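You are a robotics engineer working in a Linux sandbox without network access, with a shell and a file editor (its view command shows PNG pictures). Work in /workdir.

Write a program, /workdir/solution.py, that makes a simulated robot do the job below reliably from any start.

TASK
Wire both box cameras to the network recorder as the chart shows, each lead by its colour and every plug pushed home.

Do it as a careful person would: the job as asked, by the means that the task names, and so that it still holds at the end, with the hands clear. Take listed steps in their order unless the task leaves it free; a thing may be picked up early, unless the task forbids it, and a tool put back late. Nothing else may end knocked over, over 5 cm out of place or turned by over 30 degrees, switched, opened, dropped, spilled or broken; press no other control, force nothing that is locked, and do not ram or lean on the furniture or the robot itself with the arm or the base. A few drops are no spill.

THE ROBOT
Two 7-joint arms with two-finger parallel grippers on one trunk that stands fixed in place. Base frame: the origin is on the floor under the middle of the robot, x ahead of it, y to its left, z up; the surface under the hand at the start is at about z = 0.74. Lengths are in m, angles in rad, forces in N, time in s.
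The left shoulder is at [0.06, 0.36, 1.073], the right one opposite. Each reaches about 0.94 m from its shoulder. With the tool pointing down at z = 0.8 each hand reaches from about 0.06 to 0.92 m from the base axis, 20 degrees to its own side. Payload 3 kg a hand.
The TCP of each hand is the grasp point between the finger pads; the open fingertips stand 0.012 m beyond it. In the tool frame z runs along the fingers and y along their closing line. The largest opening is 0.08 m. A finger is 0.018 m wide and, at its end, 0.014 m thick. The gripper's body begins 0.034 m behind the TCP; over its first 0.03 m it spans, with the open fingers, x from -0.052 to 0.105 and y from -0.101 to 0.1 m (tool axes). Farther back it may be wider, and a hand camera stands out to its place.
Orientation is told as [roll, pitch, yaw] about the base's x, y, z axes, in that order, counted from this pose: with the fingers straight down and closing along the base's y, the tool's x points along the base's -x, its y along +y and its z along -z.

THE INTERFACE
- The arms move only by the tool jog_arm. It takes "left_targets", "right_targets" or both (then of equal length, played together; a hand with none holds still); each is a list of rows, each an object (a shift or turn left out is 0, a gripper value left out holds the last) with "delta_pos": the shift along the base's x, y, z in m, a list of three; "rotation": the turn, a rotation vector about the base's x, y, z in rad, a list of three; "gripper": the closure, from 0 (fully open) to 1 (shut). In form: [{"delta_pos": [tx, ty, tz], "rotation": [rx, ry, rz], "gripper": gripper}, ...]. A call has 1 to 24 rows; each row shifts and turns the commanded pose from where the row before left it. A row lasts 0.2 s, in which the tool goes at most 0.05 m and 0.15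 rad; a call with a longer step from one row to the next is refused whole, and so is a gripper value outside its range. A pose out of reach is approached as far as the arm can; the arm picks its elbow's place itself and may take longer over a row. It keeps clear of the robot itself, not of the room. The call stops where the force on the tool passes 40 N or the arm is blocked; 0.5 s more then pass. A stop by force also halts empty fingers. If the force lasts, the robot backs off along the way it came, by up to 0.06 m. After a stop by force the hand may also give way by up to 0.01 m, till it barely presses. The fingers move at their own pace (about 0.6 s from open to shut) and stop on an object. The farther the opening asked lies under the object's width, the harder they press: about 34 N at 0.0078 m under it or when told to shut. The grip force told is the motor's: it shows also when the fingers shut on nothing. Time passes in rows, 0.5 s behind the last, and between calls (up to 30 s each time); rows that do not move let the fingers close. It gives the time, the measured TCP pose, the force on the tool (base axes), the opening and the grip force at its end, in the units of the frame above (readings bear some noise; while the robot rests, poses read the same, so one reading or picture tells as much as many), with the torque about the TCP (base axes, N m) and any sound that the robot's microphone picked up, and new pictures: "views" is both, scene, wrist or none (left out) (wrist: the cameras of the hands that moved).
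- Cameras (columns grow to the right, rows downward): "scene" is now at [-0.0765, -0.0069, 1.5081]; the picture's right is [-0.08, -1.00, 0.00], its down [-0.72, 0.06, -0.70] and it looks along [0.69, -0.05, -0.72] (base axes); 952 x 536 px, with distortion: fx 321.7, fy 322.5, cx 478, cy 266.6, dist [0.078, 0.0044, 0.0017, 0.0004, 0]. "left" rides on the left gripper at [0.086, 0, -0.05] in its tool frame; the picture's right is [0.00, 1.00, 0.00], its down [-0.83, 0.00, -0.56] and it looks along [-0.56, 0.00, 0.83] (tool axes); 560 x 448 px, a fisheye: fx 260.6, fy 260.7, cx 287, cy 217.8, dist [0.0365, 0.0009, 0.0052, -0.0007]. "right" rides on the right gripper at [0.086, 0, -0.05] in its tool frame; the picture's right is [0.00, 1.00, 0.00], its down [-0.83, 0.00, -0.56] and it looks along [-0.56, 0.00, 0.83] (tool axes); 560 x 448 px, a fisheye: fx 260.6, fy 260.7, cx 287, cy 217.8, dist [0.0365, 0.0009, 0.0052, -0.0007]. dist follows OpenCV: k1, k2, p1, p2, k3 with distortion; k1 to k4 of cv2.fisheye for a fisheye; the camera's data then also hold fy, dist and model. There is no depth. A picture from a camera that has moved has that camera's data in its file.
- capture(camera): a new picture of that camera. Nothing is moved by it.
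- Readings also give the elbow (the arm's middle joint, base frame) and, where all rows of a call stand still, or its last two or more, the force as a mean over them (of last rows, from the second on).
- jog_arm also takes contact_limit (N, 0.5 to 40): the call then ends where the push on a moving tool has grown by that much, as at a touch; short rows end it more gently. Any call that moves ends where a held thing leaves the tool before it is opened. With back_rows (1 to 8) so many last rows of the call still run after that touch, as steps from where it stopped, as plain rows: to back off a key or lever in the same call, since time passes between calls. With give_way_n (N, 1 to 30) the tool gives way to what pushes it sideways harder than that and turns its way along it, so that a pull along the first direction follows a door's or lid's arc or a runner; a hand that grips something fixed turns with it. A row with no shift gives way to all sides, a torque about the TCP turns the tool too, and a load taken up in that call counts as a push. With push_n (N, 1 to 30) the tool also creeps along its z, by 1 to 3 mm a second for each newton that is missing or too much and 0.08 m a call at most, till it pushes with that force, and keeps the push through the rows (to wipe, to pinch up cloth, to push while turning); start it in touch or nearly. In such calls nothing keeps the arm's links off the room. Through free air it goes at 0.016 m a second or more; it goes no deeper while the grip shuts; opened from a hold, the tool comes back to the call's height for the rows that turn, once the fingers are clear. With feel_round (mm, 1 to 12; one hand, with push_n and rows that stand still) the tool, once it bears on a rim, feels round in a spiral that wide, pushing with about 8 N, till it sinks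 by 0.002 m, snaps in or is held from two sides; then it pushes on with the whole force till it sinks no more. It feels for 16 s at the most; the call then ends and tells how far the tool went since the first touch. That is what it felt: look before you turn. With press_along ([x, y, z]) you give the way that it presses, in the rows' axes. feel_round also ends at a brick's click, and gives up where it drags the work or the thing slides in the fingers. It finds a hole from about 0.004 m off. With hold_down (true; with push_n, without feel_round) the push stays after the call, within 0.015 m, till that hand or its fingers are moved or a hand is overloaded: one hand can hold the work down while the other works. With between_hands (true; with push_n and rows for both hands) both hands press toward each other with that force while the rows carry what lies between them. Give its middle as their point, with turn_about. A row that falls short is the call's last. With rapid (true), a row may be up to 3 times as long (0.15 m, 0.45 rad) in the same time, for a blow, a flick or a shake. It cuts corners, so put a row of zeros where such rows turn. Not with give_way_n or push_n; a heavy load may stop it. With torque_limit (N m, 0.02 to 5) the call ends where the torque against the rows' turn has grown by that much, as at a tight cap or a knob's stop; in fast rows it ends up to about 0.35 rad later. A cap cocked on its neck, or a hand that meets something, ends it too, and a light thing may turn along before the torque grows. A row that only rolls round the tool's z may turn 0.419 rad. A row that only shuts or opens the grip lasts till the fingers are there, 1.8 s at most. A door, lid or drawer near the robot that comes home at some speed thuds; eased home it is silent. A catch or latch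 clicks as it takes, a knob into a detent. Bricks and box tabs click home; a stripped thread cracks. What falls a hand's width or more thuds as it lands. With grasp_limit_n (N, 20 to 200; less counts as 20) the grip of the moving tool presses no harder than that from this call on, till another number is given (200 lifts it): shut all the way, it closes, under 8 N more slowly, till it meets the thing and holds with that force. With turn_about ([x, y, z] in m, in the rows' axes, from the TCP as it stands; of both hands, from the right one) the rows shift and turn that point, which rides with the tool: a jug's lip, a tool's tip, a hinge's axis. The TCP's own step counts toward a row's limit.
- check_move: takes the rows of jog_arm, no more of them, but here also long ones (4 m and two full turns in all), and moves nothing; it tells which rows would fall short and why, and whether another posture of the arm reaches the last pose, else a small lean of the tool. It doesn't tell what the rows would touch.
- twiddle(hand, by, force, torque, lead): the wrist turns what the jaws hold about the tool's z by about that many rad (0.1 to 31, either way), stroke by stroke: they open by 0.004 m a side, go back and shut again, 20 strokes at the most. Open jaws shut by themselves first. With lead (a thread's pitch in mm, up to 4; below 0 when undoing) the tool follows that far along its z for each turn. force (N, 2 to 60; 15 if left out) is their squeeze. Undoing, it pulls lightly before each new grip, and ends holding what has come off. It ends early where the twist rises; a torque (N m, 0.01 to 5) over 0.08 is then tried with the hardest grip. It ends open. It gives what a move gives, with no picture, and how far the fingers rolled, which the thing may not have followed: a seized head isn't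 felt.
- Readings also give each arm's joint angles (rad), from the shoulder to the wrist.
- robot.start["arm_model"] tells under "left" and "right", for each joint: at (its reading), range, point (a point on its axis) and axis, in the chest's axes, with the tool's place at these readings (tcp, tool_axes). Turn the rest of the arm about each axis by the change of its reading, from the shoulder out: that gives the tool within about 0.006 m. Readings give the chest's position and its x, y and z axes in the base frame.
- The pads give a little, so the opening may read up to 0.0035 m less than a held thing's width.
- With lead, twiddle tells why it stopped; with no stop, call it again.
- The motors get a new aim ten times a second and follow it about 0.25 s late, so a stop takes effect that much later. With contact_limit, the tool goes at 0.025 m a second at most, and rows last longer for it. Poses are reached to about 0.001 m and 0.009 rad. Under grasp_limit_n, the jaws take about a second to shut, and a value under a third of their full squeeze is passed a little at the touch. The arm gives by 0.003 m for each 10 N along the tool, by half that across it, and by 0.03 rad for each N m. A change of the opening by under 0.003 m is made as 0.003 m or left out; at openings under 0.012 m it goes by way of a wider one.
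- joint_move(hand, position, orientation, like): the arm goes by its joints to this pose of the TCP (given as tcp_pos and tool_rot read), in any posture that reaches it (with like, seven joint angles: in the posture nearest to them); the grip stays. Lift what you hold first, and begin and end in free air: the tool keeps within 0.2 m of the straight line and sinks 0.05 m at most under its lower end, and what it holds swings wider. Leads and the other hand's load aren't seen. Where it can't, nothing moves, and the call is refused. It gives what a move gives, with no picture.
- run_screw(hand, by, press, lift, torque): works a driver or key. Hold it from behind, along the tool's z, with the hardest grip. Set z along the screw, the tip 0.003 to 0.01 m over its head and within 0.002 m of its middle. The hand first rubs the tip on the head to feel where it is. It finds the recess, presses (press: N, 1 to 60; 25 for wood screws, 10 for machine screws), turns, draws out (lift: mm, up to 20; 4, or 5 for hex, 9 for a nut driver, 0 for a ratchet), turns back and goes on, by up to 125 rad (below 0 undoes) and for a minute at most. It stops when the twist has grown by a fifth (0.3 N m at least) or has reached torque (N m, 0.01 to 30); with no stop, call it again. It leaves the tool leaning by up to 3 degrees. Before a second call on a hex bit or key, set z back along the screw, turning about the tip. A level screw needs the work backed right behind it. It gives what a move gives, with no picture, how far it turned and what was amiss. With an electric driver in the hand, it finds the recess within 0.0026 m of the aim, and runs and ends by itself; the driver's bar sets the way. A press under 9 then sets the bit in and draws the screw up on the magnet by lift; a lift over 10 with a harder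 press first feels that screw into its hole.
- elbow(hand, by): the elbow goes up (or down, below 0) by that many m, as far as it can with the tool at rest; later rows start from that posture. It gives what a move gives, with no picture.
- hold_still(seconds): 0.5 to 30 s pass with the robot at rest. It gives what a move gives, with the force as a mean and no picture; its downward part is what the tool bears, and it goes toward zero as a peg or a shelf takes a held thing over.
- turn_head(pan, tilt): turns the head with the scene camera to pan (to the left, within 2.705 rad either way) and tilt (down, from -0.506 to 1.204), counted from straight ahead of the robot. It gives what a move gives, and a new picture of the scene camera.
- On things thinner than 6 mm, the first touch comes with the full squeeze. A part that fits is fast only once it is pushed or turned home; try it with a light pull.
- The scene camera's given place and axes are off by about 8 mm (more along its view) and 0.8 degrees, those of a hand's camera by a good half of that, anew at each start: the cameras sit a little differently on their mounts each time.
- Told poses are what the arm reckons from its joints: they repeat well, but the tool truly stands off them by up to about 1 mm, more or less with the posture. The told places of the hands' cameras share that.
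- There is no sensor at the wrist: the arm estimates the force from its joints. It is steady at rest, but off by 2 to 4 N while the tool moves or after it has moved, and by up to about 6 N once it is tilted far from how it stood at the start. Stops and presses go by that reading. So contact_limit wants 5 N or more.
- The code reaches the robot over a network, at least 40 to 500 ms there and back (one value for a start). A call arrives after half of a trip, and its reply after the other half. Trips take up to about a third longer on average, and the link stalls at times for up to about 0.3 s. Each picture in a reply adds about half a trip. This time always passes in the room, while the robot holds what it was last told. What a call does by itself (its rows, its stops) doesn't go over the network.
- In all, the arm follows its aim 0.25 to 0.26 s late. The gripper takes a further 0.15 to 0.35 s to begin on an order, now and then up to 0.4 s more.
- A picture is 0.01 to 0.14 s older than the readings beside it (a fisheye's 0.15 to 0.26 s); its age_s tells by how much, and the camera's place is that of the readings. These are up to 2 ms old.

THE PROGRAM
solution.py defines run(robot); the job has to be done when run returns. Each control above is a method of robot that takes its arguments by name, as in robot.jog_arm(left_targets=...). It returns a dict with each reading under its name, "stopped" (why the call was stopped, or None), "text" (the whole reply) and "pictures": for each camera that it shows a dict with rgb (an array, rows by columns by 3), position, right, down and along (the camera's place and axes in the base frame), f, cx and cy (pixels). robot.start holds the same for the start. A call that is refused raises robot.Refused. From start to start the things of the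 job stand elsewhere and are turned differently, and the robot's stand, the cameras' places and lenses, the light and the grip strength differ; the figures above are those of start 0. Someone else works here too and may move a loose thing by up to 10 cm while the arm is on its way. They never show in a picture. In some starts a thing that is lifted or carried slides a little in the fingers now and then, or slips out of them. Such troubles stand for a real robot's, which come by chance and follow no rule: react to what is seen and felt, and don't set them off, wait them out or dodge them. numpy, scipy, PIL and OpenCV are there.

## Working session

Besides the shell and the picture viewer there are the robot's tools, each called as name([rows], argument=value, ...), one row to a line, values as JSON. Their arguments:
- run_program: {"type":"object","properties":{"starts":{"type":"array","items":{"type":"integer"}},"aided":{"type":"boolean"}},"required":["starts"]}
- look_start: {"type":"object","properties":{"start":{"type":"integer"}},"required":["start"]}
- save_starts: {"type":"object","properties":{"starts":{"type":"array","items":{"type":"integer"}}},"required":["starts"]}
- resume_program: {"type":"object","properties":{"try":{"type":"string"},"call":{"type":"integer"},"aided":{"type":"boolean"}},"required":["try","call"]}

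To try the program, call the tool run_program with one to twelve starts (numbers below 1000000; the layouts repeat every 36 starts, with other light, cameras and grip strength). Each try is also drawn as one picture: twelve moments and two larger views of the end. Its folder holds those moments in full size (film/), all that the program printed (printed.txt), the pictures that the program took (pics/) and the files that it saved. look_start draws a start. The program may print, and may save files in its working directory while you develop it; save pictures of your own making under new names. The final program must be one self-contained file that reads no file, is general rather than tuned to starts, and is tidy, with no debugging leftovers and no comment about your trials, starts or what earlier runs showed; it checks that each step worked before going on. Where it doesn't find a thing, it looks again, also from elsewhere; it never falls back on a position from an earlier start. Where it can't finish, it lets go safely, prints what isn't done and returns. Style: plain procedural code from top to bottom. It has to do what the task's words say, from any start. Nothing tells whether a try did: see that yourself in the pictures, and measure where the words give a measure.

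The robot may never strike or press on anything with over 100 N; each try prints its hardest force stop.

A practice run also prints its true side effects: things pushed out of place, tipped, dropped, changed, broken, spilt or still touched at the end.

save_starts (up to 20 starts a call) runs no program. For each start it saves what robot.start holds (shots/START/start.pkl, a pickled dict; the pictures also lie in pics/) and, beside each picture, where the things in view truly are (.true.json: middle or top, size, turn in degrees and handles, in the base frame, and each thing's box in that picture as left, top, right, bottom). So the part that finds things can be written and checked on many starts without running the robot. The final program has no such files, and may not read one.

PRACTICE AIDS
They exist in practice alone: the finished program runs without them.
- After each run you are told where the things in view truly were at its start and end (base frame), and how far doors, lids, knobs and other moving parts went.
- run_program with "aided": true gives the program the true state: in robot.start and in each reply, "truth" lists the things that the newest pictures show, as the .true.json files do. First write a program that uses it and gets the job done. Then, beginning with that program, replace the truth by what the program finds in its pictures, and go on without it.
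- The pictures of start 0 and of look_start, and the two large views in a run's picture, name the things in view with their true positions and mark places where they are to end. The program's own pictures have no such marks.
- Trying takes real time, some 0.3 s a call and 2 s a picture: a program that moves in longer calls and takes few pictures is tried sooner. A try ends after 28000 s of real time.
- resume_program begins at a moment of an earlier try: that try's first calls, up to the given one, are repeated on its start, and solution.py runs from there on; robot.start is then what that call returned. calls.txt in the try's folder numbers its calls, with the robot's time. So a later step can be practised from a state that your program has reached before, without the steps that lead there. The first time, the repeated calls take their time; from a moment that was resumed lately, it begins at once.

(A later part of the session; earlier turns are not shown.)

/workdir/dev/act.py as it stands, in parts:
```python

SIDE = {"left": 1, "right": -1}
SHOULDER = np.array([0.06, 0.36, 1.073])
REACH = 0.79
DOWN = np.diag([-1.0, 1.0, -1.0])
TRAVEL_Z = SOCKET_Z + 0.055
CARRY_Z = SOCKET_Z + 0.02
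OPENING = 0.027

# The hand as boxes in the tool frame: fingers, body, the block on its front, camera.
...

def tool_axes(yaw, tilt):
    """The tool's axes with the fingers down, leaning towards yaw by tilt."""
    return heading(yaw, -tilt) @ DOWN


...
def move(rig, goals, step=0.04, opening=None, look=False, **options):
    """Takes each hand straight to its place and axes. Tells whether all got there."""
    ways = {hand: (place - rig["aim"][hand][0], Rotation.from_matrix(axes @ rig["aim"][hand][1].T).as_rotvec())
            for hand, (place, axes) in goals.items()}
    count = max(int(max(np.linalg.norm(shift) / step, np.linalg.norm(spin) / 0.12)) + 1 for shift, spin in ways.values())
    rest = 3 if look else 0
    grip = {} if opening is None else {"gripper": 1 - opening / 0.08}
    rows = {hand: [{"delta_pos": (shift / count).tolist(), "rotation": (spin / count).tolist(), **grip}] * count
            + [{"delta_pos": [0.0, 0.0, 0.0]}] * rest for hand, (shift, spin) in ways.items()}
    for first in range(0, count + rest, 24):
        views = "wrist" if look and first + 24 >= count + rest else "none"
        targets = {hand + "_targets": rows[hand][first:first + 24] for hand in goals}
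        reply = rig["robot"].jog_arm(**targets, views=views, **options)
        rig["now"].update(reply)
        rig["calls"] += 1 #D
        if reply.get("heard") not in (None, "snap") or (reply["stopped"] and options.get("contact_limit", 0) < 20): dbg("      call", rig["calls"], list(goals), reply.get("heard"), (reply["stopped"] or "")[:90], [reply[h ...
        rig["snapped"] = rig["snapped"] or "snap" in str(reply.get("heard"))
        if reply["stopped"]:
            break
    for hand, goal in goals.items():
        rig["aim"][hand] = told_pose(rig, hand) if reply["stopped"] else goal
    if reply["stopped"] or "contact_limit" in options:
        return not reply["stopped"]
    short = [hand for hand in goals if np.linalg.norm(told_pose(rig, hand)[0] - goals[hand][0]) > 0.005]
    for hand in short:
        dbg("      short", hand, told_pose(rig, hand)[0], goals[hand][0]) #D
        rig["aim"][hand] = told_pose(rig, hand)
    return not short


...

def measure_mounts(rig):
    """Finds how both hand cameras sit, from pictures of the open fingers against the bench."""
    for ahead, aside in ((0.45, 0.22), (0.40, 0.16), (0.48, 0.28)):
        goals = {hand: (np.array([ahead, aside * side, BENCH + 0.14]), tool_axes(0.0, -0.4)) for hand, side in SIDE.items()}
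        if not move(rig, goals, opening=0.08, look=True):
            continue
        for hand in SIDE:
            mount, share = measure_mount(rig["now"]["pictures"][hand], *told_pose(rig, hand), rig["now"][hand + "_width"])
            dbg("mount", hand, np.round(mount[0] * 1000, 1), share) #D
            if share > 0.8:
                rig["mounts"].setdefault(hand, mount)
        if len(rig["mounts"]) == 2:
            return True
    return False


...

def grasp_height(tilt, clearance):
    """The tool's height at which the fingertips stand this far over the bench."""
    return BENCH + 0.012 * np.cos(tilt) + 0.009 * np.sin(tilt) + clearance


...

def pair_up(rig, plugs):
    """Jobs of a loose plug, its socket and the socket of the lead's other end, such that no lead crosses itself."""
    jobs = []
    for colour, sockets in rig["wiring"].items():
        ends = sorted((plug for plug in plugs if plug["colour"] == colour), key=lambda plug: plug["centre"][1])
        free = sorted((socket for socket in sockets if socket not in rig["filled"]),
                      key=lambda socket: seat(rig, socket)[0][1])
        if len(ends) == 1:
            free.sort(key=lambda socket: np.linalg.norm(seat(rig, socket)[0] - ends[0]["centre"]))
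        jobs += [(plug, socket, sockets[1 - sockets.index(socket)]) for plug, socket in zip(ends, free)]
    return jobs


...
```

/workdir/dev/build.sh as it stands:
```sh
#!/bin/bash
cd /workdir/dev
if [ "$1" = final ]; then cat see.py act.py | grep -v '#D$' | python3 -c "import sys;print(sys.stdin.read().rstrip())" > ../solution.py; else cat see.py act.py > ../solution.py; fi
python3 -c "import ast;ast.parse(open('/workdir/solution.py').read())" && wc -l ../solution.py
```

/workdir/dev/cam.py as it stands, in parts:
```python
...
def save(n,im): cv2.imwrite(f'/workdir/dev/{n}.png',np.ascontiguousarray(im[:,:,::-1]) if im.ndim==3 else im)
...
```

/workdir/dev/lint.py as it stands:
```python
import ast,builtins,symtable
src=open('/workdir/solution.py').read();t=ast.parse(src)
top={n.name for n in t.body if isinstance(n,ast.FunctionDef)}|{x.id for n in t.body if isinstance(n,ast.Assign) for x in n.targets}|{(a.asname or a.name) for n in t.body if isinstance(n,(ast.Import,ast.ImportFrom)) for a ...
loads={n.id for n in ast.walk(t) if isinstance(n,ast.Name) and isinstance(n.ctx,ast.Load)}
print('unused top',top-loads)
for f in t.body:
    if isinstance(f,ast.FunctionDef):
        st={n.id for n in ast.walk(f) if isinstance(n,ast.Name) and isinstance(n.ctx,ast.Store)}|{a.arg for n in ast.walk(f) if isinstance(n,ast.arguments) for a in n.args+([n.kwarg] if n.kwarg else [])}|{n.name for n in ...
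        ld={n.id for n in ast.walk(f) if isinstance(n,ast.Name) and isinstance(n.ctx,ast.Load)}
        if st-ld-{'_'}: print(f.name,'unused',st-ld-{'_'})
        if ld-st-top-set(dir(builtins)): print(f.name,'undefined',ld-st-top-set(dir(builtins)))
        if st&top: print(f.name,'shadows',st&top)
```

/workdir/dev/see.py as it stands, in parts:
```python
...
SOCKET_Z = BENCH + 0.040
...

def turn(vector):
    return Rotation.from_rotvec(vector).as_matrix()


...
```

```bash
cd /workdir/dev; python3 - <<'E'
a=open('act.py').read(); s=open('see.py').read()
a=a.replace('''    grip = {} if opening''','''    closure = {} if opening''').replace('''.tolist(), **grip}]''','''.tolist(), **closure}]''')
consts=a[a.index('SIDE = {'):a.index('def tool_axes')]
a='\n\n# Moving the hands\n\n'+a[a.index('def tool_axes'):]
consts=consts.replace('''REACH = 0.79
''','''REACH = 0.79  # from the shoulder to the wrist
''').replace('''TRAVEL_Z = SOCKET_Z + 0.055
CARRY_Z = SOCKET_Z + 0.02
OPENING = 0.027
''','''TRAVEL_Z = SOCKET_Z + 0.055  # of an empty hand
CARRY_Z = SOCKET_Z + 0.02  # of a carried plug
OPENING = 0.027  # of the fingers around a plug
''')
s=s.replace('''

def turn(vector):''','\n'+consts.rstrip('\n')+'''


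# Geometry and pictures

def turn(vector):''')
a=a.replace('''def measure_mounts(rig):''','''# Looking round

def measure_mounts(rig):''').replace('''def grasp_height(''','''# Handling plugs and cables

def grasp_height(''').replace('''def pair_up(''','''# The job

def pair_up(''')
open('act.py','w').write(a); open('see.py','w').write(s)
E
./build.sh final; python3 lint.py; sed -n '1,62p' ../solution.py; grep -n -B3 -A2 "^# [A-Z][a-z]* [a-z ]*$" ../solution.py | head -50; cp ../solution.py final_022.py
```

```text
1118 ../solution.py
unused top {'run'}
"""Wires both box cameras to the network recorder.

The hand cameras measure the devices and read the chart. Then, plug by plug, the robot surveys the bench, clears what
lies in the way, grips the plug, lines it up with its socket and pushes it home. At the end it inspects every plug.
"""
import cv2
import numpy as np
from scipy.optimize import least_squares
from scipy.spatial.transform import Rotation

BENCH = 0.74
SOCKET_Z = BENCH + 0.040
UP = np.array([0.0, 0.0, 1.0])

# How far the middle of a plug's body lies before the device's face when it is home.
BODY = 0.013
# Plugs: half sizes of the body (along, across, up), its edge radius and the length of the nose.
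PLUG = {"net": {"half": np.array([0.013, 0.00735, 0.0064]), "radius": 0.0015, "nose": 0.013},
        "power": {"half": np.array([0.013, 0.0064, 0.0064]), "radius": 0.0025, "nose": 0.010}}
KIND = {"blue": "net", "yellow": "net", "red": "power", "green": "power"}

# Devices, as seen from the front: half width, depth, top and the lettering's height over the sockets,
# shades of face and lettering, and the sockets with their places to the right of the middle.
DEVICES = {
    "recorder": {"half": 0.155, "depth": 0.11, "top": 0.029, "label": 0.019, "shade": 0.22, "print": 0.55,
                 "sockets": {"12V A": -0.125, "CH 1": -0.075, "CH 2": -0.025,
                             "CH 3": 0.025, "CH 4": 0.075, "12V B": 0.125}},
    "white camera": {"half": 0.039, "depth": 0.16, "top": 0.035, "label": 0.023, "shade": 0.85, "print": 0.55,
                     "sockets": {"NET": -0.021, "12V": 0.021}},
    "grey camera": {"half": 0.039, "depth": 0.16, "top": 0.035, "label": 0.023, "shade": 0.35, "print": 0.5,
                    "sockets": {"12V": -0.021, "NET": 0.021}}}

# The chart leans back and draws the devices as boxes in a row: middle, half width, shade and scale of the sockets' places.
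CHART_LEAN = 0.5
CHART = {"white camera": (-0.167, 0.037, 0.9, 0.83),
         "recorder": (0.0, 0.0915, 0.25, 0.55),
         "grey camera": (0.167, 0.037, 0.45, 0.83)}
# In which proportions the chart's inks darken the paper's red, green and blue.
INK = {"blue": [0.76, 0.60, 0.26], "yellow": [0.06, 0.22, 0.97], "red": [0.18, 0.66, 0.73], "green": [0.67, 0.36, 0.65]}

SIDE = {"left": 1, "right": -1}
SHOULDER = np.array([0.06, 0.36, 1.073])
REACH = 0.79  # from the shoulder to the wrist
DOWN = np.diag([-1.0, 1.0, -1.0])
TRAVEL_Z = SOCKET_Z + 0.055  # of an empty hand
CARRY_Z = SOCKET_Z + 0.02  # of a carried plug
OPENING = 0.027  # of the fingers around a plug

# The hand as boxes in the tool frame: fingers, body, the block on its front, camera.
HAND = np.vstack([np.stack(np.meshgrid(*np.linspace(low, high, 12).T), -1).reshape(-1, 3) for low, high in (
    ([-0.011, -0.034, -0.034], [0.011, 0.034, 0.012]), ([-0.020, -0.101, -0.100], [0.020, 0.101, -0.034]),
    ([-0.052, -0.017, -0.081], [-0.020, 0.017, -0.046]), ([0.072, -0.016, -0.083], [0.112, 0.016, -0.049]))])


# Geometry and pictures

def turn(vector):
    return Rotation.from_rotvec(vector).as_matrix()


def heading(yaw, pitch=0.0):
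    """Axes (along, left, up) of a thing that points towards yaw, nose down by pitch."""
52-    ([-0.052, -0.017, -0.081], [-0.020, 0.017, -0.046]), ([0.072, -0.016, -0.083], [0.112, 0.016, -0.049]))])
53-
54-
55:# Geometry and pictures
56-
57-def turn(vector):
--
434-    return stations[:last_shown]
435-
436-
437:# Moving the hands
438-
439-def tool_axes(yaw, tilt):
--
547-    return move(rig, {hand: (place, axes)}, **options)
548-
549-
550:# Looking round
551-
552-def measure_mounts(rig):
--
654-    return filled, [{**plug, "cable": trace_cable(plug["view"], plug)} for plug in plugs]
655-
656-
657:# Handling plugs and cables
658-
659-def grasp_height(tilt, clearance):
--
927-        rig["vain draws"].append(place)
928-
929-
930:# The job
931-
932-def pair_up(rig, plugs):
```

run_program(starts=[36014,72015,108016,144018,180020,216033,252035,288008,324004,360006,396013,432022], aided=false)

```text
start 36014: the program ran to its end; ended at 407 s after 198 calls; force stops 0; side effects: none; picture: runs/022_start36014/film.png
truly, at the start (base frame, m): blue network lead middle [0.572, 0.22, 0.742]; blue network plug middle [0.695, 0.365, 0.746], turned -88.0 degrees; blue network plug middle [0.703, 0.081, 0.746], turned -89.0 degrees; red power lead middle [0.645, 0.267, 0.743]; red power plug middle [0.747, 0.315, 0.746], turned -109.0 degrees; red power plug middle [0.697, 0.168, 0.746], turned -109.0 degrees; yellow network lead middle [0.54, -0.091, 0.742]; yellow network plug middle [0.594, -0.274, 0.746], turned -115.0 degrees; yellow network plug middle [0.716, -0.017, 0.746], turned -115.0 degrees; green power lead middle [0.558, -0.101, 0.743]; green power plug middle [0.589, -0.209, 0.746], turned -120.0 degrees; green power plug middle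 [0.667, -0.075, 0.746], turned -120.0 degrees
truly, at the end (base frame, m): blue network lead middle [0.652, 0.161, 0.754]; blue network plug middle [0.766, 0.332, 0.78], turned -90.0 degrees; blue network plug middle [0.767, -0.013, 0.78], turned -90.0 degrees; red power lead middle [0.685, 0.214, 0.77]; red power plug middle [0.765, 0.29, 0.78], turned -90.0 degrees; red power plug middle [0.765, 0.136, 0.78], turned -90.0 degrees; yellow network lead middle [0.665, -0.112, 0.755]; yellow network plug middle [0.767, -0.309, 0.78], turned -90.0 degrees; yellow network plug middle [0.766, 0.086, 0.78], turned -90.0 degrees; green power lead middle [0.685, -0.191, 0.769]; green power plug middle [0.765, -0.268, 0.78], turned -90.0 degrees; green power plug middle [0.765, -0.114, 0.78], turned -90.0 degrees; sensor block middle [0.588, -0.469, 0.75], turned -98.0 degrees; sensor cradle middle [0.678, -0.469, 0.749], turned -80.0 degrees; camera board middle [0.778, -0.474, 0.756], turned -90.0 degrees; dome base middle [0.64, -0.598, 0.756], turned -65.0 degrees
Both cameras are wired.

start 72015: the program ran to its end; ended at 362 s after 181 calls; force stops 0; side effects: none; picture: runs/022_start72015/film.png
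truly, at the start (base frame, m): blue network lead middle [0.515, 0.156, 0.742]; blue network plug middle [0.6, 0.327, 0.746], turned -75.0 degrees; blue network plug middle [0.675, 0.052, 0.746], turned -75.0 degrees; red power lead middle [0.606, 0.221, 0.743]; red power plug middle [0.704, 0.276, 0.746], turned -104.0 degrees; red power plug middle [0.665, 0.126, 0.746], turned -104.0 degrees; yellow network lead middle [0.528, -0.172, 0.742]; yellow network plug middle [0.658, -0.312, 0.746], turned -89.0 degrees; yellow network plug middle [0.651, -0.027, 0.746], turned -89.0 degrees; green power lead middle [0.604, -0.211, 0.743]; green power plug middle [0.713, -0.238, 0.746], turned -60.0 degrees; green power plug middle [0.635, -0.103, 0.746], turned -60.0 degrees; sensor block middle [0.588, -0.469, 0.75], turned -98.0 degrees; sensor cradle middle [0.678, -0.469, 0.749], turned -80.0 degrees
truly, at the end (base frame, m): blue network lead middle [0.652, 0.161, 0.753]; blue network plug middle [0.766, 0.332, 0.78], turned -90.0 degrees; blue network plug middle [0.767, -0.014, 0.78], turned -90.0 degrees; red power lead middle [0.685, 0.213, 0.768]; red power plug middle [0.765, 0.29, 0.78], turned -90.0 degrees; red power plug middle [0.765, 0.136, 0.78], turned -90.0 degrees; yellow network lead middle [0.665, -0.112, 0.755]; yellow network plug middle [0.767, -0.31, 0.78], turned -90.0 degrees; yellow network plug middle [0.766, 0.086, 0.78], turned -90.0 degrees; green power lead middle [0.685, -0.191, 0.77]; green power plug middle [0.765, -0.268, 0.78], turned -90.0 degrees; green power plug middle [0.765, -0.114, 0.78], turned -90.0 degrees; sensor block middle [0.588, -0.469, 0.75], turned -98.0 degrees; sensor cradle middle [0.678, -0.469, 0.749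], turned -80.0 degrees; camera board middle [0.778, -0.474, 0.756], turned -90.0 degrees; dome base middle [0.64, -0.598, 0.756], turned -65.0 degrees
Both cameras are wired.

start 108016: the program ran to its end; ended at 349 s after 186 calls; force stops 0; side effects: none; picture: runs/022_start108016/film.png
truly, at the start (base frame, m): blue network lead middle [0.571, 0.164, 0.742]; blue network plug middle [0.646, 0.34, 0.746], turned -71.0 degrees; blue network plug middle [0.737, 0.07, 0.746], turned -71.0 degrees; red power lead middle [0.57, 0.074, 0.746]; red power plug middle [0.63, 0.169, 0.746], turned -76.0 degrees; red power plug middle [0.665, 0.019, 0.746], turned -74.0 degrees; yellow network lead middle [0.463, -0.019, 0.743]; yellow network plug middle [0.542, -0.186, 0.746], turned -105.0 degrees; yellow network plug middle [0.633, 0.081, 0.747], turned -103.0 degrees; green power lead middle [0.627, -0.1, 0.743]; green power plug middle [0.666, -0.205, 0.746], turned -116.0 degrees; green power plug middle [0.733, -0.065, 0.746], turned -116.0 degrees; sensor block middle [0.588, -0.469, 0.75], turned -98.0 degrees; sensor cradle middle [0.678, -0.469, 0.749], turned -80.0 degrees; camera board middle [0.778, -0.474, 0.756], turned -90.0 degrees
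truly, at the end (base frame, m): blue network lead middle [0.651, 0.161, 0.754]; blue network plug middle [0.766, 0.332, 0.78], turned -90.0 degrees; blue network plug middle [0.767, -0.013, 0.78], turned -90.0 degrees; red power lead middle [0.684, 0.213, 0.771]; red power plug middle [0.764, 0.29, 0.781], turned -90.0 degrees; red power plug middle [0.765, 0.136, 0.78], turned -90.0 degrees; yellow network lead middle [0.665, -0.11, 0.755]; yellow network plug middle [0.767, -0.31, 0.78], turned -90.0 degrees; yellow network plug middle [0.766, 0.086, 0.78], turned -90.0 degrees; green power lead middle [0.685, -0.191, 0.769]; green power plug middle [0.765, -0.268, 0.78], turned -90.0 degrees; green power plug middle [0.765, -0.114, 0.78], turned -90.0 degrees; sensor block middle [0.588, -0.469, 0.75], turned -98.0 degrees; sensor cradle middle [0.678, -0.469, 0.749], turned -80.0 degrees; camera board middle [0.778, -0.474, 0.756], turned -90.0 degrees; dome base middle [0.64, -0.598, 0.756], turned -65.0 degrees
Both cameras are wired.

start 144018: the program ran to its end; ended at 389 s after 212 calls; force stops 0; side effects: none; picture: runs/022_start144018/film.png
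truly, at the start (base frame, m): blue network lead middle [0.558, 0.085, 0.742]; blue network plug middle [0.694, 0.219, 0.746], turned -94.0 degrees; blue network plug middle [0.675, -0.065, 0.746], turned -94.0 degrees; red power lead middle [0.632, 0.153, 0.743]; red power plug middle [0.744, 0.174, 0.746], turned -124.0 degrees; red power plug middle [0.657, 0.045, 0.746], turned -124.0 degrees; yellow network lead middle [0.555, -0.249, 0.742]; yellow network plug middle [0.656, -0.412, 0.746], turned -100.0 degrees; yellow network plug middle [0.706, -0.131, 0.746], turned -100.0 degrees; green power lead middle [0.562, -0.216, 0.743]; green power plug middle [0.596, -0.323, 0.746], turned -118.0 degrees; green power plug middle [0.669, -0.186, 0.746], turned -119.0 degrees; sensor block middle [0.588, -0.569, 0.75], turned -98.0 degrees; sensor cradle middle [0.678, -0.569, 0.749], turned -80.0 degrees; camera board middle [0.778, -0.574, 0.756], turned -90.0 degrees
truly, at the end (base frame, m): blue network lead middle [0.651, 0.061, 0.754]; blue network plug middle [0.766, 0.232, 0.78], turned -90.0 degrees; blue network plug middle [0.767, -0.113, 0.78], turned -90.0 degrees; red power lead middle [0.684, 0.111, 0.769]; red power plug middle [0.765, 0.19, 0.78], turned -90.0 degrees; red power plug middle [0.765, 0.036, 0.78], turned -90.0 degrees; yellow network lead middle [0.665, -0.212, 0.755]; yellow network plug middle [0.767, -0.41, 0.78], turned -90.0 degrees; yellow network plug middle [0.767, -0.013, 0.78], turned -90.0 degrees; green power lead middle [0.685, -0.291, 0.769]; green power plug middle [0.765, -0.368, 0.78], turned -90.0 degrees; green power plug middle [0.765, -0.214, 0.78], turned -90.0 degrees; sensor block middle [0.588, -0.569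, 0.75], turned -98.0 degrees; sensor cradle middle [0.678, -0.569, 0.749], turned -80.0 degrees
Both cameras are wired.

start 180020: the program ran to its end; ended at 351 s after 182 calls; force stops 0; side effects: none; picture: runs/022_start180020/film.png
truly, at the start (base frame, m): blue network lead middle [0.578, 0.223, 0.742]; blue network plug middle [0.726, 0.344, 0.746], turned -99.0 degrees; blue network plug middle [0.681, 0.063, 0.746], turned -99.0 degrees; red power lead middle [0.521, 0.069, 0.744]; red power plug middle [0.584, 0.161, 0.747], turned -78.0 degrees; red power plug middle [0.616, 0.007, 0.746], turned -80.0 degrees; yellow network lead middle [0.561, -0.137, 0.742]; yellow network plug middle [0.644, -0.308, 0.746], turned -106.0 degrees; yellow network plug middle [0.724, -0.035, 0.746], turned -105.0 degrees; green power lead middle [0.61, -0.158, 0.743]; green power plug middle [0.662, -0.257, 0.746], turned -109.0 degrees; green power plug middle [0.712, -0.11, 0.746], turned -109.0 degrees; sensor block middle [0.588, -0.469, 0.75], turned -98.0 degrees; sensor cradle middle [0.678, -0.469, 0.749], turned -80.0 degrees; camera board middle [0.778, -0.474, 0.756], turned -90.0 degrees
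truly, at the end (base frame, m): blue network lead middle [0.652, 0.161, 0.754]; blue network plug middle [0.766, 0.332, 0.78], turned -90.0 degrees; blue network plug middle [0.767, -0.013, 0.78], turned -90.0 degrees; red power lead middle [0.685, 0.213, 0.77]; red power plug middle [0.765, 0.29, 0.78], turned -90.0 degrees; red power plug middle [0.765, 0.136, 0.78], turned -90.0 degrees; yellow network lead middle [0.665, -0.112, 0.755]; yellow network plug middle [0.767, -0.31, 0.78], turned -90.0 degrees; yellow network plug middle [0.766, 0.086, 0.78], turned -90.0 degrees; green power lead middle [0.685, -0.191, 0.769]; green power plug middle [0.765, -0.268, 0.78], turned -90.0 degrees; green power plug middle [0.765, -0.114, 0.78], turned -90.0 degrees; sensor block middle [0.588, -0.469, 0.75], turned -98.0 degrees; sensor cradle middle [0.678, -0.469, 0.749], turned -80.0 degrees; camera board middle [0.778, -0.474, 0.756], turned -90.0 degrees; dome base middle [0.64, -0.598, 0.756], turned -65.0 degrees
Both cameras are wired.

start 216033: the program ran to its end; ended at 324 s after 178 calls; force stops 0; side effects: none; picture: runs/022_start216033/film.png
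truly, at the start (base frame, m): blue network lead middle [0.594, 0.206, 0.742]; blue network plug middle [0.723, 0.346, 0.746], turned -91.0 degrees; blue network plug middle [0.718, 0.061, 0.746], turned -91.0 degrees; red power lead middle [0.687, 0.224, 0.743]; red power plug middle [0.798, 0.234, 0.746], turned -129.0 degrees; red power plug middle [0.701, 0.113, 0.746], turned -129.0 degrees; yellow network lead middle [0.559, -0.204, 0.742]; yellow network plug middle [0.687, -0.346, 0.746], turned -90.0 degrees; yellow network plug middle [0.685, -0.061, 0.746], turned -90.0 degrees; green power lead middle [0.566, -0.179, 0.743]; green power plug middle [0.671, -0.218, 0.746], turned -66.0 degrees; green power plug middle [0.609, -0.076, 0.746], turned -66.0 degrees; sensor block middle [0.588, -0.469, 0.75], turned -98.0 degrees; sensor cradle middle [0.678, -0.469, 0.749], turned -80.0 degrees
truly, at the end (base frame, m): blue network lead middle [0.651, 0.161, 0.753]; blue network plug middle [0.766, 0.332, 0.78], turned -90.0 degrees; blue network plug middle [0.767, -0.013, 0.78], turned -90.0 degrees; red power lead middle [0.685, 0.213, 0.769]; red power plug middle [0.765, 0.29, 0.78], turned -90.0 degrees; red power plug middle [0.765, 0.136, 0.78], turned -90.0 degrees; yellow network lead middle [0.665, -0.112, 0.755]; yellow network plug middle [0.767, -0.31, 0.78], turned -90.0 degrees; yellow network plug middle [0.766, 0.086, 0.78], turned -90.0 degrees; green power lead middle [0.685, -0.191, 0.769]; green power plug middle [0.765, -0.268, 0.78], turned -90.0 degrees; green power plug middle [0.765, -0.114, 0.78], turned -90.0 degrees; sensor block middle [0.588, -0.469, 0.75], turned -98.0 degrees; sensor cradle middle [0.678, -0.469,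 0.749], turned -80.0 degrees; camera board middle [0.778, -0.474, 0.756], turned -90.0 degrees; dome base middle [0.64, -0.598, 0.756], turned -65.0 degrees
Both cameras are wired.

start 252035: the program ran to its end; ended at 395 s after 203 calls; force stops 0; side effects: none; picture: runs/022_start252035/film.png
truly, at the start (base frame, m): blue network lead middle [0.535, 0.204, 0.742]; blue network plug middle [0.642, 0.362, 0.746], turned -82.0 degrees; blue network plug middle [0.68, 0.08, 0.746], turned -82.0 degrees; red power lead middle [0.673, 0.134, 0.743]; red power plug middle [0.769, 0.191, 0.746], turned -103.0 degrees; red power plug middle [0.734, 0.04, 0.746], turned -103.0 degrees; yellow network lead middle [0.547, -0.218, 0.742]; yellow network plug middle [0.718, -0.302, 0.746], turned -68.0 degrees; yellow network plug middle [0.61, -0.038, 0.746], turned -68.0 degrees; green power lead middle [0.674, -0.107, 0.743]; green power plug middle [0.768, -0.167, 0.746], turned -78.0 degrees; green power plug middle [0.737, -0.015, 0.746], turned -78.0 degrees; sensor block middle [0.588, -0.469, 0.75], turned -98.0 degrees; sensor cradle middle [0.678, -0.469, 0.749], turned -80.0 degrees
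truly, at the end (base frame, m): blue network lead middle [0.651, 0.161, 0.753]; blue network plug middle [0.766, 0.332, 0.78], turned -90.0 degrees; blue network plug middle [0.766, -0.013, 0.78], turned -90.0 degrees; red power lead middle [0.685, 0.213, 0.768]; red power plug middle [0.765, 0.29, 0.78], turned -90.0 degrees; red power plug middle [0.765, 0.136, 0.78], turned -90.0 degrees; yellow network lead middle [0.665, -0.112, 0.755]; yellow network plug middle [0.767, -0.309, 0.78], turned -90.0 degrees; yellow network plug middle [0.767, 0.086, 0.78], turned -90.0 degrees; green power lead middle [0.685, -0.191, 0.768]; green power plug middle [0.765, -0.268, 0.78], turned -90.0 degrees; green power plug middle [0.765, -0.114, 0.78], turned -90.0 degrees; sensor block middle [0.588, -0.469, 0.75], turned -98.0 degrees; sensor cradle middle [0.678, -0.469, 0.749], turned -80.0 degrees; camera board middle [0.778, -0.474, 0.756], turned -90.0 degrees; dome base middle [0.64, -0.598, 0.756], turned -65.0 degrees
Both cameras are wired.

start 288008: the program ran to its end; ended at 390 s after 206 calls; force stops 0; side effects: none; picture: runs/022_start288008/film.png
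truly, at the start (base frame, m): blue network lead middle [0.54, 0.215, 0.742]; blue network plug middle [0.692, 0.331, 0.746], turned -101.0 degrees; blue network plug middle [0.638, 0.051, 0.746], turned -101.0 degrees; red power lead middle [0.543, 0.16, 0.743]; red power plug middle [0.618, 0.243, 0.746], turned -86.0 degrees; red power plug middle [0.629, 0.088, 0.746], turned -86.0 degrees; yellow network lead middle [0.599, -0.204, 0.742]; yellow network plug middle [0.754, -0.316, 0.746], turned -78.0 degrees; yellow network plug middle [0.693, -0.037, 0.746], turned -78.0 degrees; green power lead middle [0.61, -0.21, 0.743]; green power plug middle [0.702, -0.273, 0.746], turned -80.0 degrees; green power plug middle [0.676, -0.12, 0.746], turned -80.0 degrees; sensor block middle [0.588, -0.469, 0.75], turned -98.0 degrees; sensor cradle middle [0.678, -0.469, 0.749], turned -80.0 degrees; camera board middle [0.778, -0.474, 0.756], turned -90.0 degrees
truly, at the end (base frame, m): blue network lead middle [0.651, 0.161, 0.754]; blue network plug middle [0.766, 0.332, 0.78], turned -90.0 degrees; blue network plug middle [0.767, -0.013, 0.78], turned -90.0 degrees; red power lead middle [0.684, 0.213, 0.769]; red power plug middle [0.765, 0.29, 0.78], turned -90.0 degrees; red power plug middle [0.765, 0.136, 0.78], turned -90.0 degrees; yellow network lead middle [0.665, -0.112, 0.755]; yellow network plug middle [0.767, -0.309, 0.78], turned -90.0 degrees; yellow network plug middle [0.766, 0.086, 0.78], turned -90.0 degrees; green power lead middle [0.685, -0.191, 0.77]; green power plug middle [0.765, -0.268, 0.78], turned -90.0 degrees; green power plug middle [0.764, -0.114, 0.781], turned -90.0 degrees; sensor block middle [0.588, -0.469, 0.75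], turned -98.0 degrees; sensor cradle middle [0.678, -0.469, 0.749], turned -80.0 degrees; camera board middle [0.778, -0.474, 0.756], turned -90.0 degrees; dome base middle [0.64, -0.598, 0.756], turned -65.0 degrees
Both cameras are wired.

start 324004: the program ran to its end; ended at 364 s after 183 calls; force stops 0; side effects: none; picture: runs/022_start324004/film.png
truly, at the start (base frame, m): blue network lead middle [0.527, 0.135, 0.742]; blue network plug middle [0.602, 0.311, 0.746], turned -72.0 degrees; blue network plug middle [0.693, 0.04, 0.746], turned -72.0 degrees; red power lead middle [0.618, 0.131, 0.743]; red power plug middle [0.663, 0.233, 0.746], turned -68.0 degrees; red power plug middle [0.723, 0.09, 0.746], turned -67.0 degrees; yellow network lead middle [0.536, -0.176, 0.742]; yellow network plug middle [0.678, -0.303, 0.746], turned -83.0 degrees; yellow network plug middle [0.645, -0.02, 0.746], turned -83.0 degrees; green power lead middle [0.613, -0.147, 0.743]; green power plug middle [0.671, -0.243, 0.746], turned -105.0 degrees; green power plug middle [0.71, -0.093, 0.746], turned -105.0 degrees; sensor block middle [0.588, -0.469, 0.75], turned -98.0 degrees; sensor cradle middle [0.678, -0.469, 0.749], turned -80.0 degrees; camera board middle [0.778, -0.474, 0.756], turned -90.0 degrees
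truly, at the end (base frame, m): blue network lead middle [0.652, 0.161, 0.754]; blue network plug middle [0.766, 0.332, 0.78], turned -90.0 degrees; blue network plug middle [0.766, -0.013, 0.78], turned -90.0 degrees; red power lead middle [0.685, 0.213, 0.769]; red power plug middle [0.765, 0.29, 0.78], turned -90.0 degrees; red power plug middle [0.765, 0.136, 0.78], turned -90.0 degrees; yellow network lead middle [0.665, -0.112, 0.755]; yellow network plug middle [0.767, -0.31, 0.78], turned -90.0 degrees; yellow network plug middle [0.767, 0.086, 0.78], turned -90.0 degrees; green power lead middle [0.685, -0.191, 0.768]; green power plug middle [0.765, -0.268, 0.78], turned -90.0 degrees; green power plug middle [0.765, -0.114, 0.78], turned -90.0 degrees; sensor block middle [0.588, -0.469, 0.75], turned -98.0 degrees; sensor cradle middle [0.678, -0.469, 0.749], turned -80.0 degrees; camera board middle [0.778, -0.474, 0.756], turned -90.0 degrees; dome base middle [0.64, -0.598, 0.756], turned -65.0 degrees
Both cameras are wired.

start 360006: the program ran to its end; ended at 339 s after 182 calls; force stops 0; side effects: none; picture: runs/022_start360006/film.png
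truly, at the start (base frame, m): blue network lead middle [0.547, 0.17, 0.742]; blue network plug middle [0.665, 0.32, 0.746], turned -86.0 degrees; blue network plug middle [0.682, 0.035, 0.746], turned -86.0 degrees; red power lead middle [0.556, 0.163, 0.743]; red power plug middle [0.653, 0.219, 0.746], turned -104.0 degrees; red power plug middle [0.616, 0.068, 0.746], turned -104.0 degrees; yellow network lead middle [0.488, -0.127, 0.742]; yellow network plug middle [0.546, -0.308, 0.746], turned -114.0 degrees; yellow network plug middle [0.663, -0.048, 0.746], turned -114.0 degrees; green power lead middle [0.59, -0.192, 0.743]; green power plug middle [0.647, -0.289, 0.746], turned -106.0 degrees; green power plug middle [0.689, -0.139, 0.746], turned -106.0 degrees; sensor block middle [0.588, -0.519, 0.75], turned -98.0 degrees; sensor cradle middle [0.678, -0.519, 0.749], turned -80.0 degrees
truly, at the end (base frame, m): blue network lead middle [0.652, 0.111, 0.754]; blue network plug middle [0.766, 0.282, 0.78], turned -90.0 degrees; blue network plug middle [0.767, -0.064, 0.78], turned -90.0 degrees; red power lead middle [0.685, 0.164, 0.769]; red power plug middle [0.765, 0.24, 0.78], turned -90.0 degrees; red power plug middle [0.765, 0.086, 0.78], turned -90.0 degrees; yellow network lead middle [0.665, -0.16, 0.755]; yellow network plug middle [0.767, -0.36, 0.78], turned -90.0 degrees; yellow network plug middle [0.767, 0.036, 0.78], turned -90.0 degrees; green power lead middle [0.685, -0.241, 0.769]; green power plug middle [0.765, -0.318, 0.78], turned -90.0 degrees; green power plug middle [0.765, -0.164, 0.78], turned -90.0 degrees; sensor block middle [0.588, -0.519, 0.75], turned -98.0 degrees; sensor cradle middle [0.678, -0.519,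 0.749], turned -80.0 degrees; camera board middle [0.778, -0.524, 0.756], turned -90.0 degrees
Both cameras are wired.

start 396013: the program ran to its end; ended at 375 s after 164 calls; force stops 0; side effects: none; picture: runs/022_start396013/film.png
truly, at the start (base frame, m): blue network lead middle [0.596, 0.188, 0.742]; blue network plug middle [0.724, 0.33, 0.746], turned -90.0 degrees; blue network plug middle [0.724, 0.045, 0.746], turned -90.0 degrees; red power lead middle [0.591, 0.168, 0.743]; red power plug middle [0.683, 0.23, 0.746], turned -101.0 degrees; red power plug middle [0.656, 0.077, 0.746], turned -99.0 degrees; yellow network lead middle [0.52, -0.222, 0.742]; yellow network plug middle [0.681, -0.324, 0.746], turned -74.0 degrees; yellow network plug middle [0.602, -0.05, 0.746], turned -74.0 degrees; green power lead middle [0.608, -0.144, 0.743]; green power plug middle [0.695, -0.214, 0.746], turned -85.0 degrees; green power plug middle [0.682, -0.06, 0.746], turned -85.0 degrees; sensor block middle [0.588, -0.469, 0.75], turned -98.0 degrees; sensor cradle middle [0.678, -0.469, 0.749], turned -80.0 degrees; camera board middle [0.778, -0.474, 0.756], turned -90.0 degrees
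truly, at the end (base frame, m): blue network lead middle [0.652, 0.161, 0.754]; blue network plug middle [0.766, 0.332, 0.78], turned -90.0 degrees; blue network plug middle [0.767, -0.013, 0.78], turned -90.0 degrees; red power lead middle [0.684, 0.213, 0.769]; red power plug middle [0.764, 0.29, 0.78], turned -90.0 degrees; red power plug middle [0.765, 0.136, 0.78], turned -90.0 degrees; yellow network lead middle [0.665, -0.112, 0.755]; yellow network plug middle [0.767, -0.31, 0.78], turned -90.0 degrees; yellow network plug middle [0.766, 0.086, 0.78], turned -90.0 degrees; green power lead middle [0.685, -0.191, 0.77]; green power plug middle [0.765, -0.268, 0.78], turned -90.0 degrees; green power plug middle [0.764, -0.114, 0.781], turned -90.0 degrees; sensor block middle [0.588, -0.469, 0.75], turned -98.0 degrees; sensor cradle middle [0.678, -0.469, 0.749], turned -80.0 degrees; camera board middle [0.778, -0.474, 0.756], turned -90.0 degrees; dome base middle [0.64, -0.598, 0.756], turned -65.0 degrees
Both cameras are wired.

start 432022: the program ran to its end; ended at 442 s after 194 calls; force stops 0; side effects: none; picture: runs/022_start432022/film.png
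truly, at the start (base frame, m): blue network lead middle [0.537, 0.263, 0.742]; blue network plug middle [0.703, 0.357, 0.746], turned -109.0 degrees; blue network plug middle [0.612, 0.087, 0.746], turned -109.0 degrees; red power lead middle [0.617, 0.214, 0.743]; red power plug middle [0.674, 0.31, 0.746], turned -74.0 degrees; red power plug middle [0.716, 0.161, 0.746], turned -74.0 degrees; yellow network lead middle [0.569, -0.17, 0.743]; yellow network plug middle [0.699, -0.309, 0.746], turned -89.0 degrees; yellow network plug middle [0.694, -0.024, 0.746], turned -88.0 degrees; green power lead middle [0.554, -0.114, 0.743]; green power plug middle [0.657, -0.153, 0.746], turned -66.0 degrees; green power plug middle [0.598, -0.01, 0.746], turned -67.0 degrees; sensor block middle [0.588, -0.469, 0.75], turned -98.0 degrees; sensor cradle middle [0.678, -0.469, 0.749], turned -80.0 degrees
truly, at the end (base frame, m): blue network lead middle [0.652, 0.161, 0.753]; blue network plug middle [0.766, 0.332, 0.78], turned -90.0 degrees; blue network plug middle [0.767, -0.014, 0.78], turned -90.0 degrees; red power lead middle [0.685, 0.213, 0.77]; red power plug middle [0.765, 0.29, 0.78], turned -90.0 degrees; red power plug middle [0.765, 0.136, 0.78], turned -90.0 degrees; yellow network lead middle [0.672, -0.124, 0.759]; yellow network plug middle [0.767, -0.31, 0.78], turned -90.0 degrees; yellow network plug middle [0.766, 0.086, 0.78], turned -90.0 degrees; green power lead middle [0.687, -0.188, 0.762]; green power plug middle [0.765, -0.268, 0.78], turned -90.0 degrees; green power plug middle [0.765, -0.114, 0.78], turned -90.0 degrees; sensor block middle [0.588, -0.469, 0.75], turned -98.0 degrees; sensor cradle middle [0.678, -0.469, 0.749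], turned -80.0 degrees; camera board middle [0.778, -0.474, 0.756], turned -90.0 degrees; dome base middle [0.64, -0.598, 0.756], turned -65.0 degrees
Both cameras are wired.
```

```bash
cd /workdir; cmp solution.py dev/final_022.py && echo same; python3 -c "
from PIL import Image
import glob
d='runs/022_start432022/pics/'
fs=sorted(glob.glob(d+'*.png'))[-3:]
print(fs)
o=Image.new('RGB',(1680,448))
for i,f in enumerate(fs): o.paste(Image.open(f).rotate(180),(560*i,0))
o.save('dev/t.png')"
```

```text
same
['runs/022_start432022/pics/228_left.png', 'runs/022_start432022/pics/231_left.png', 'runs/022_start432022/pics/233_right.png']
```

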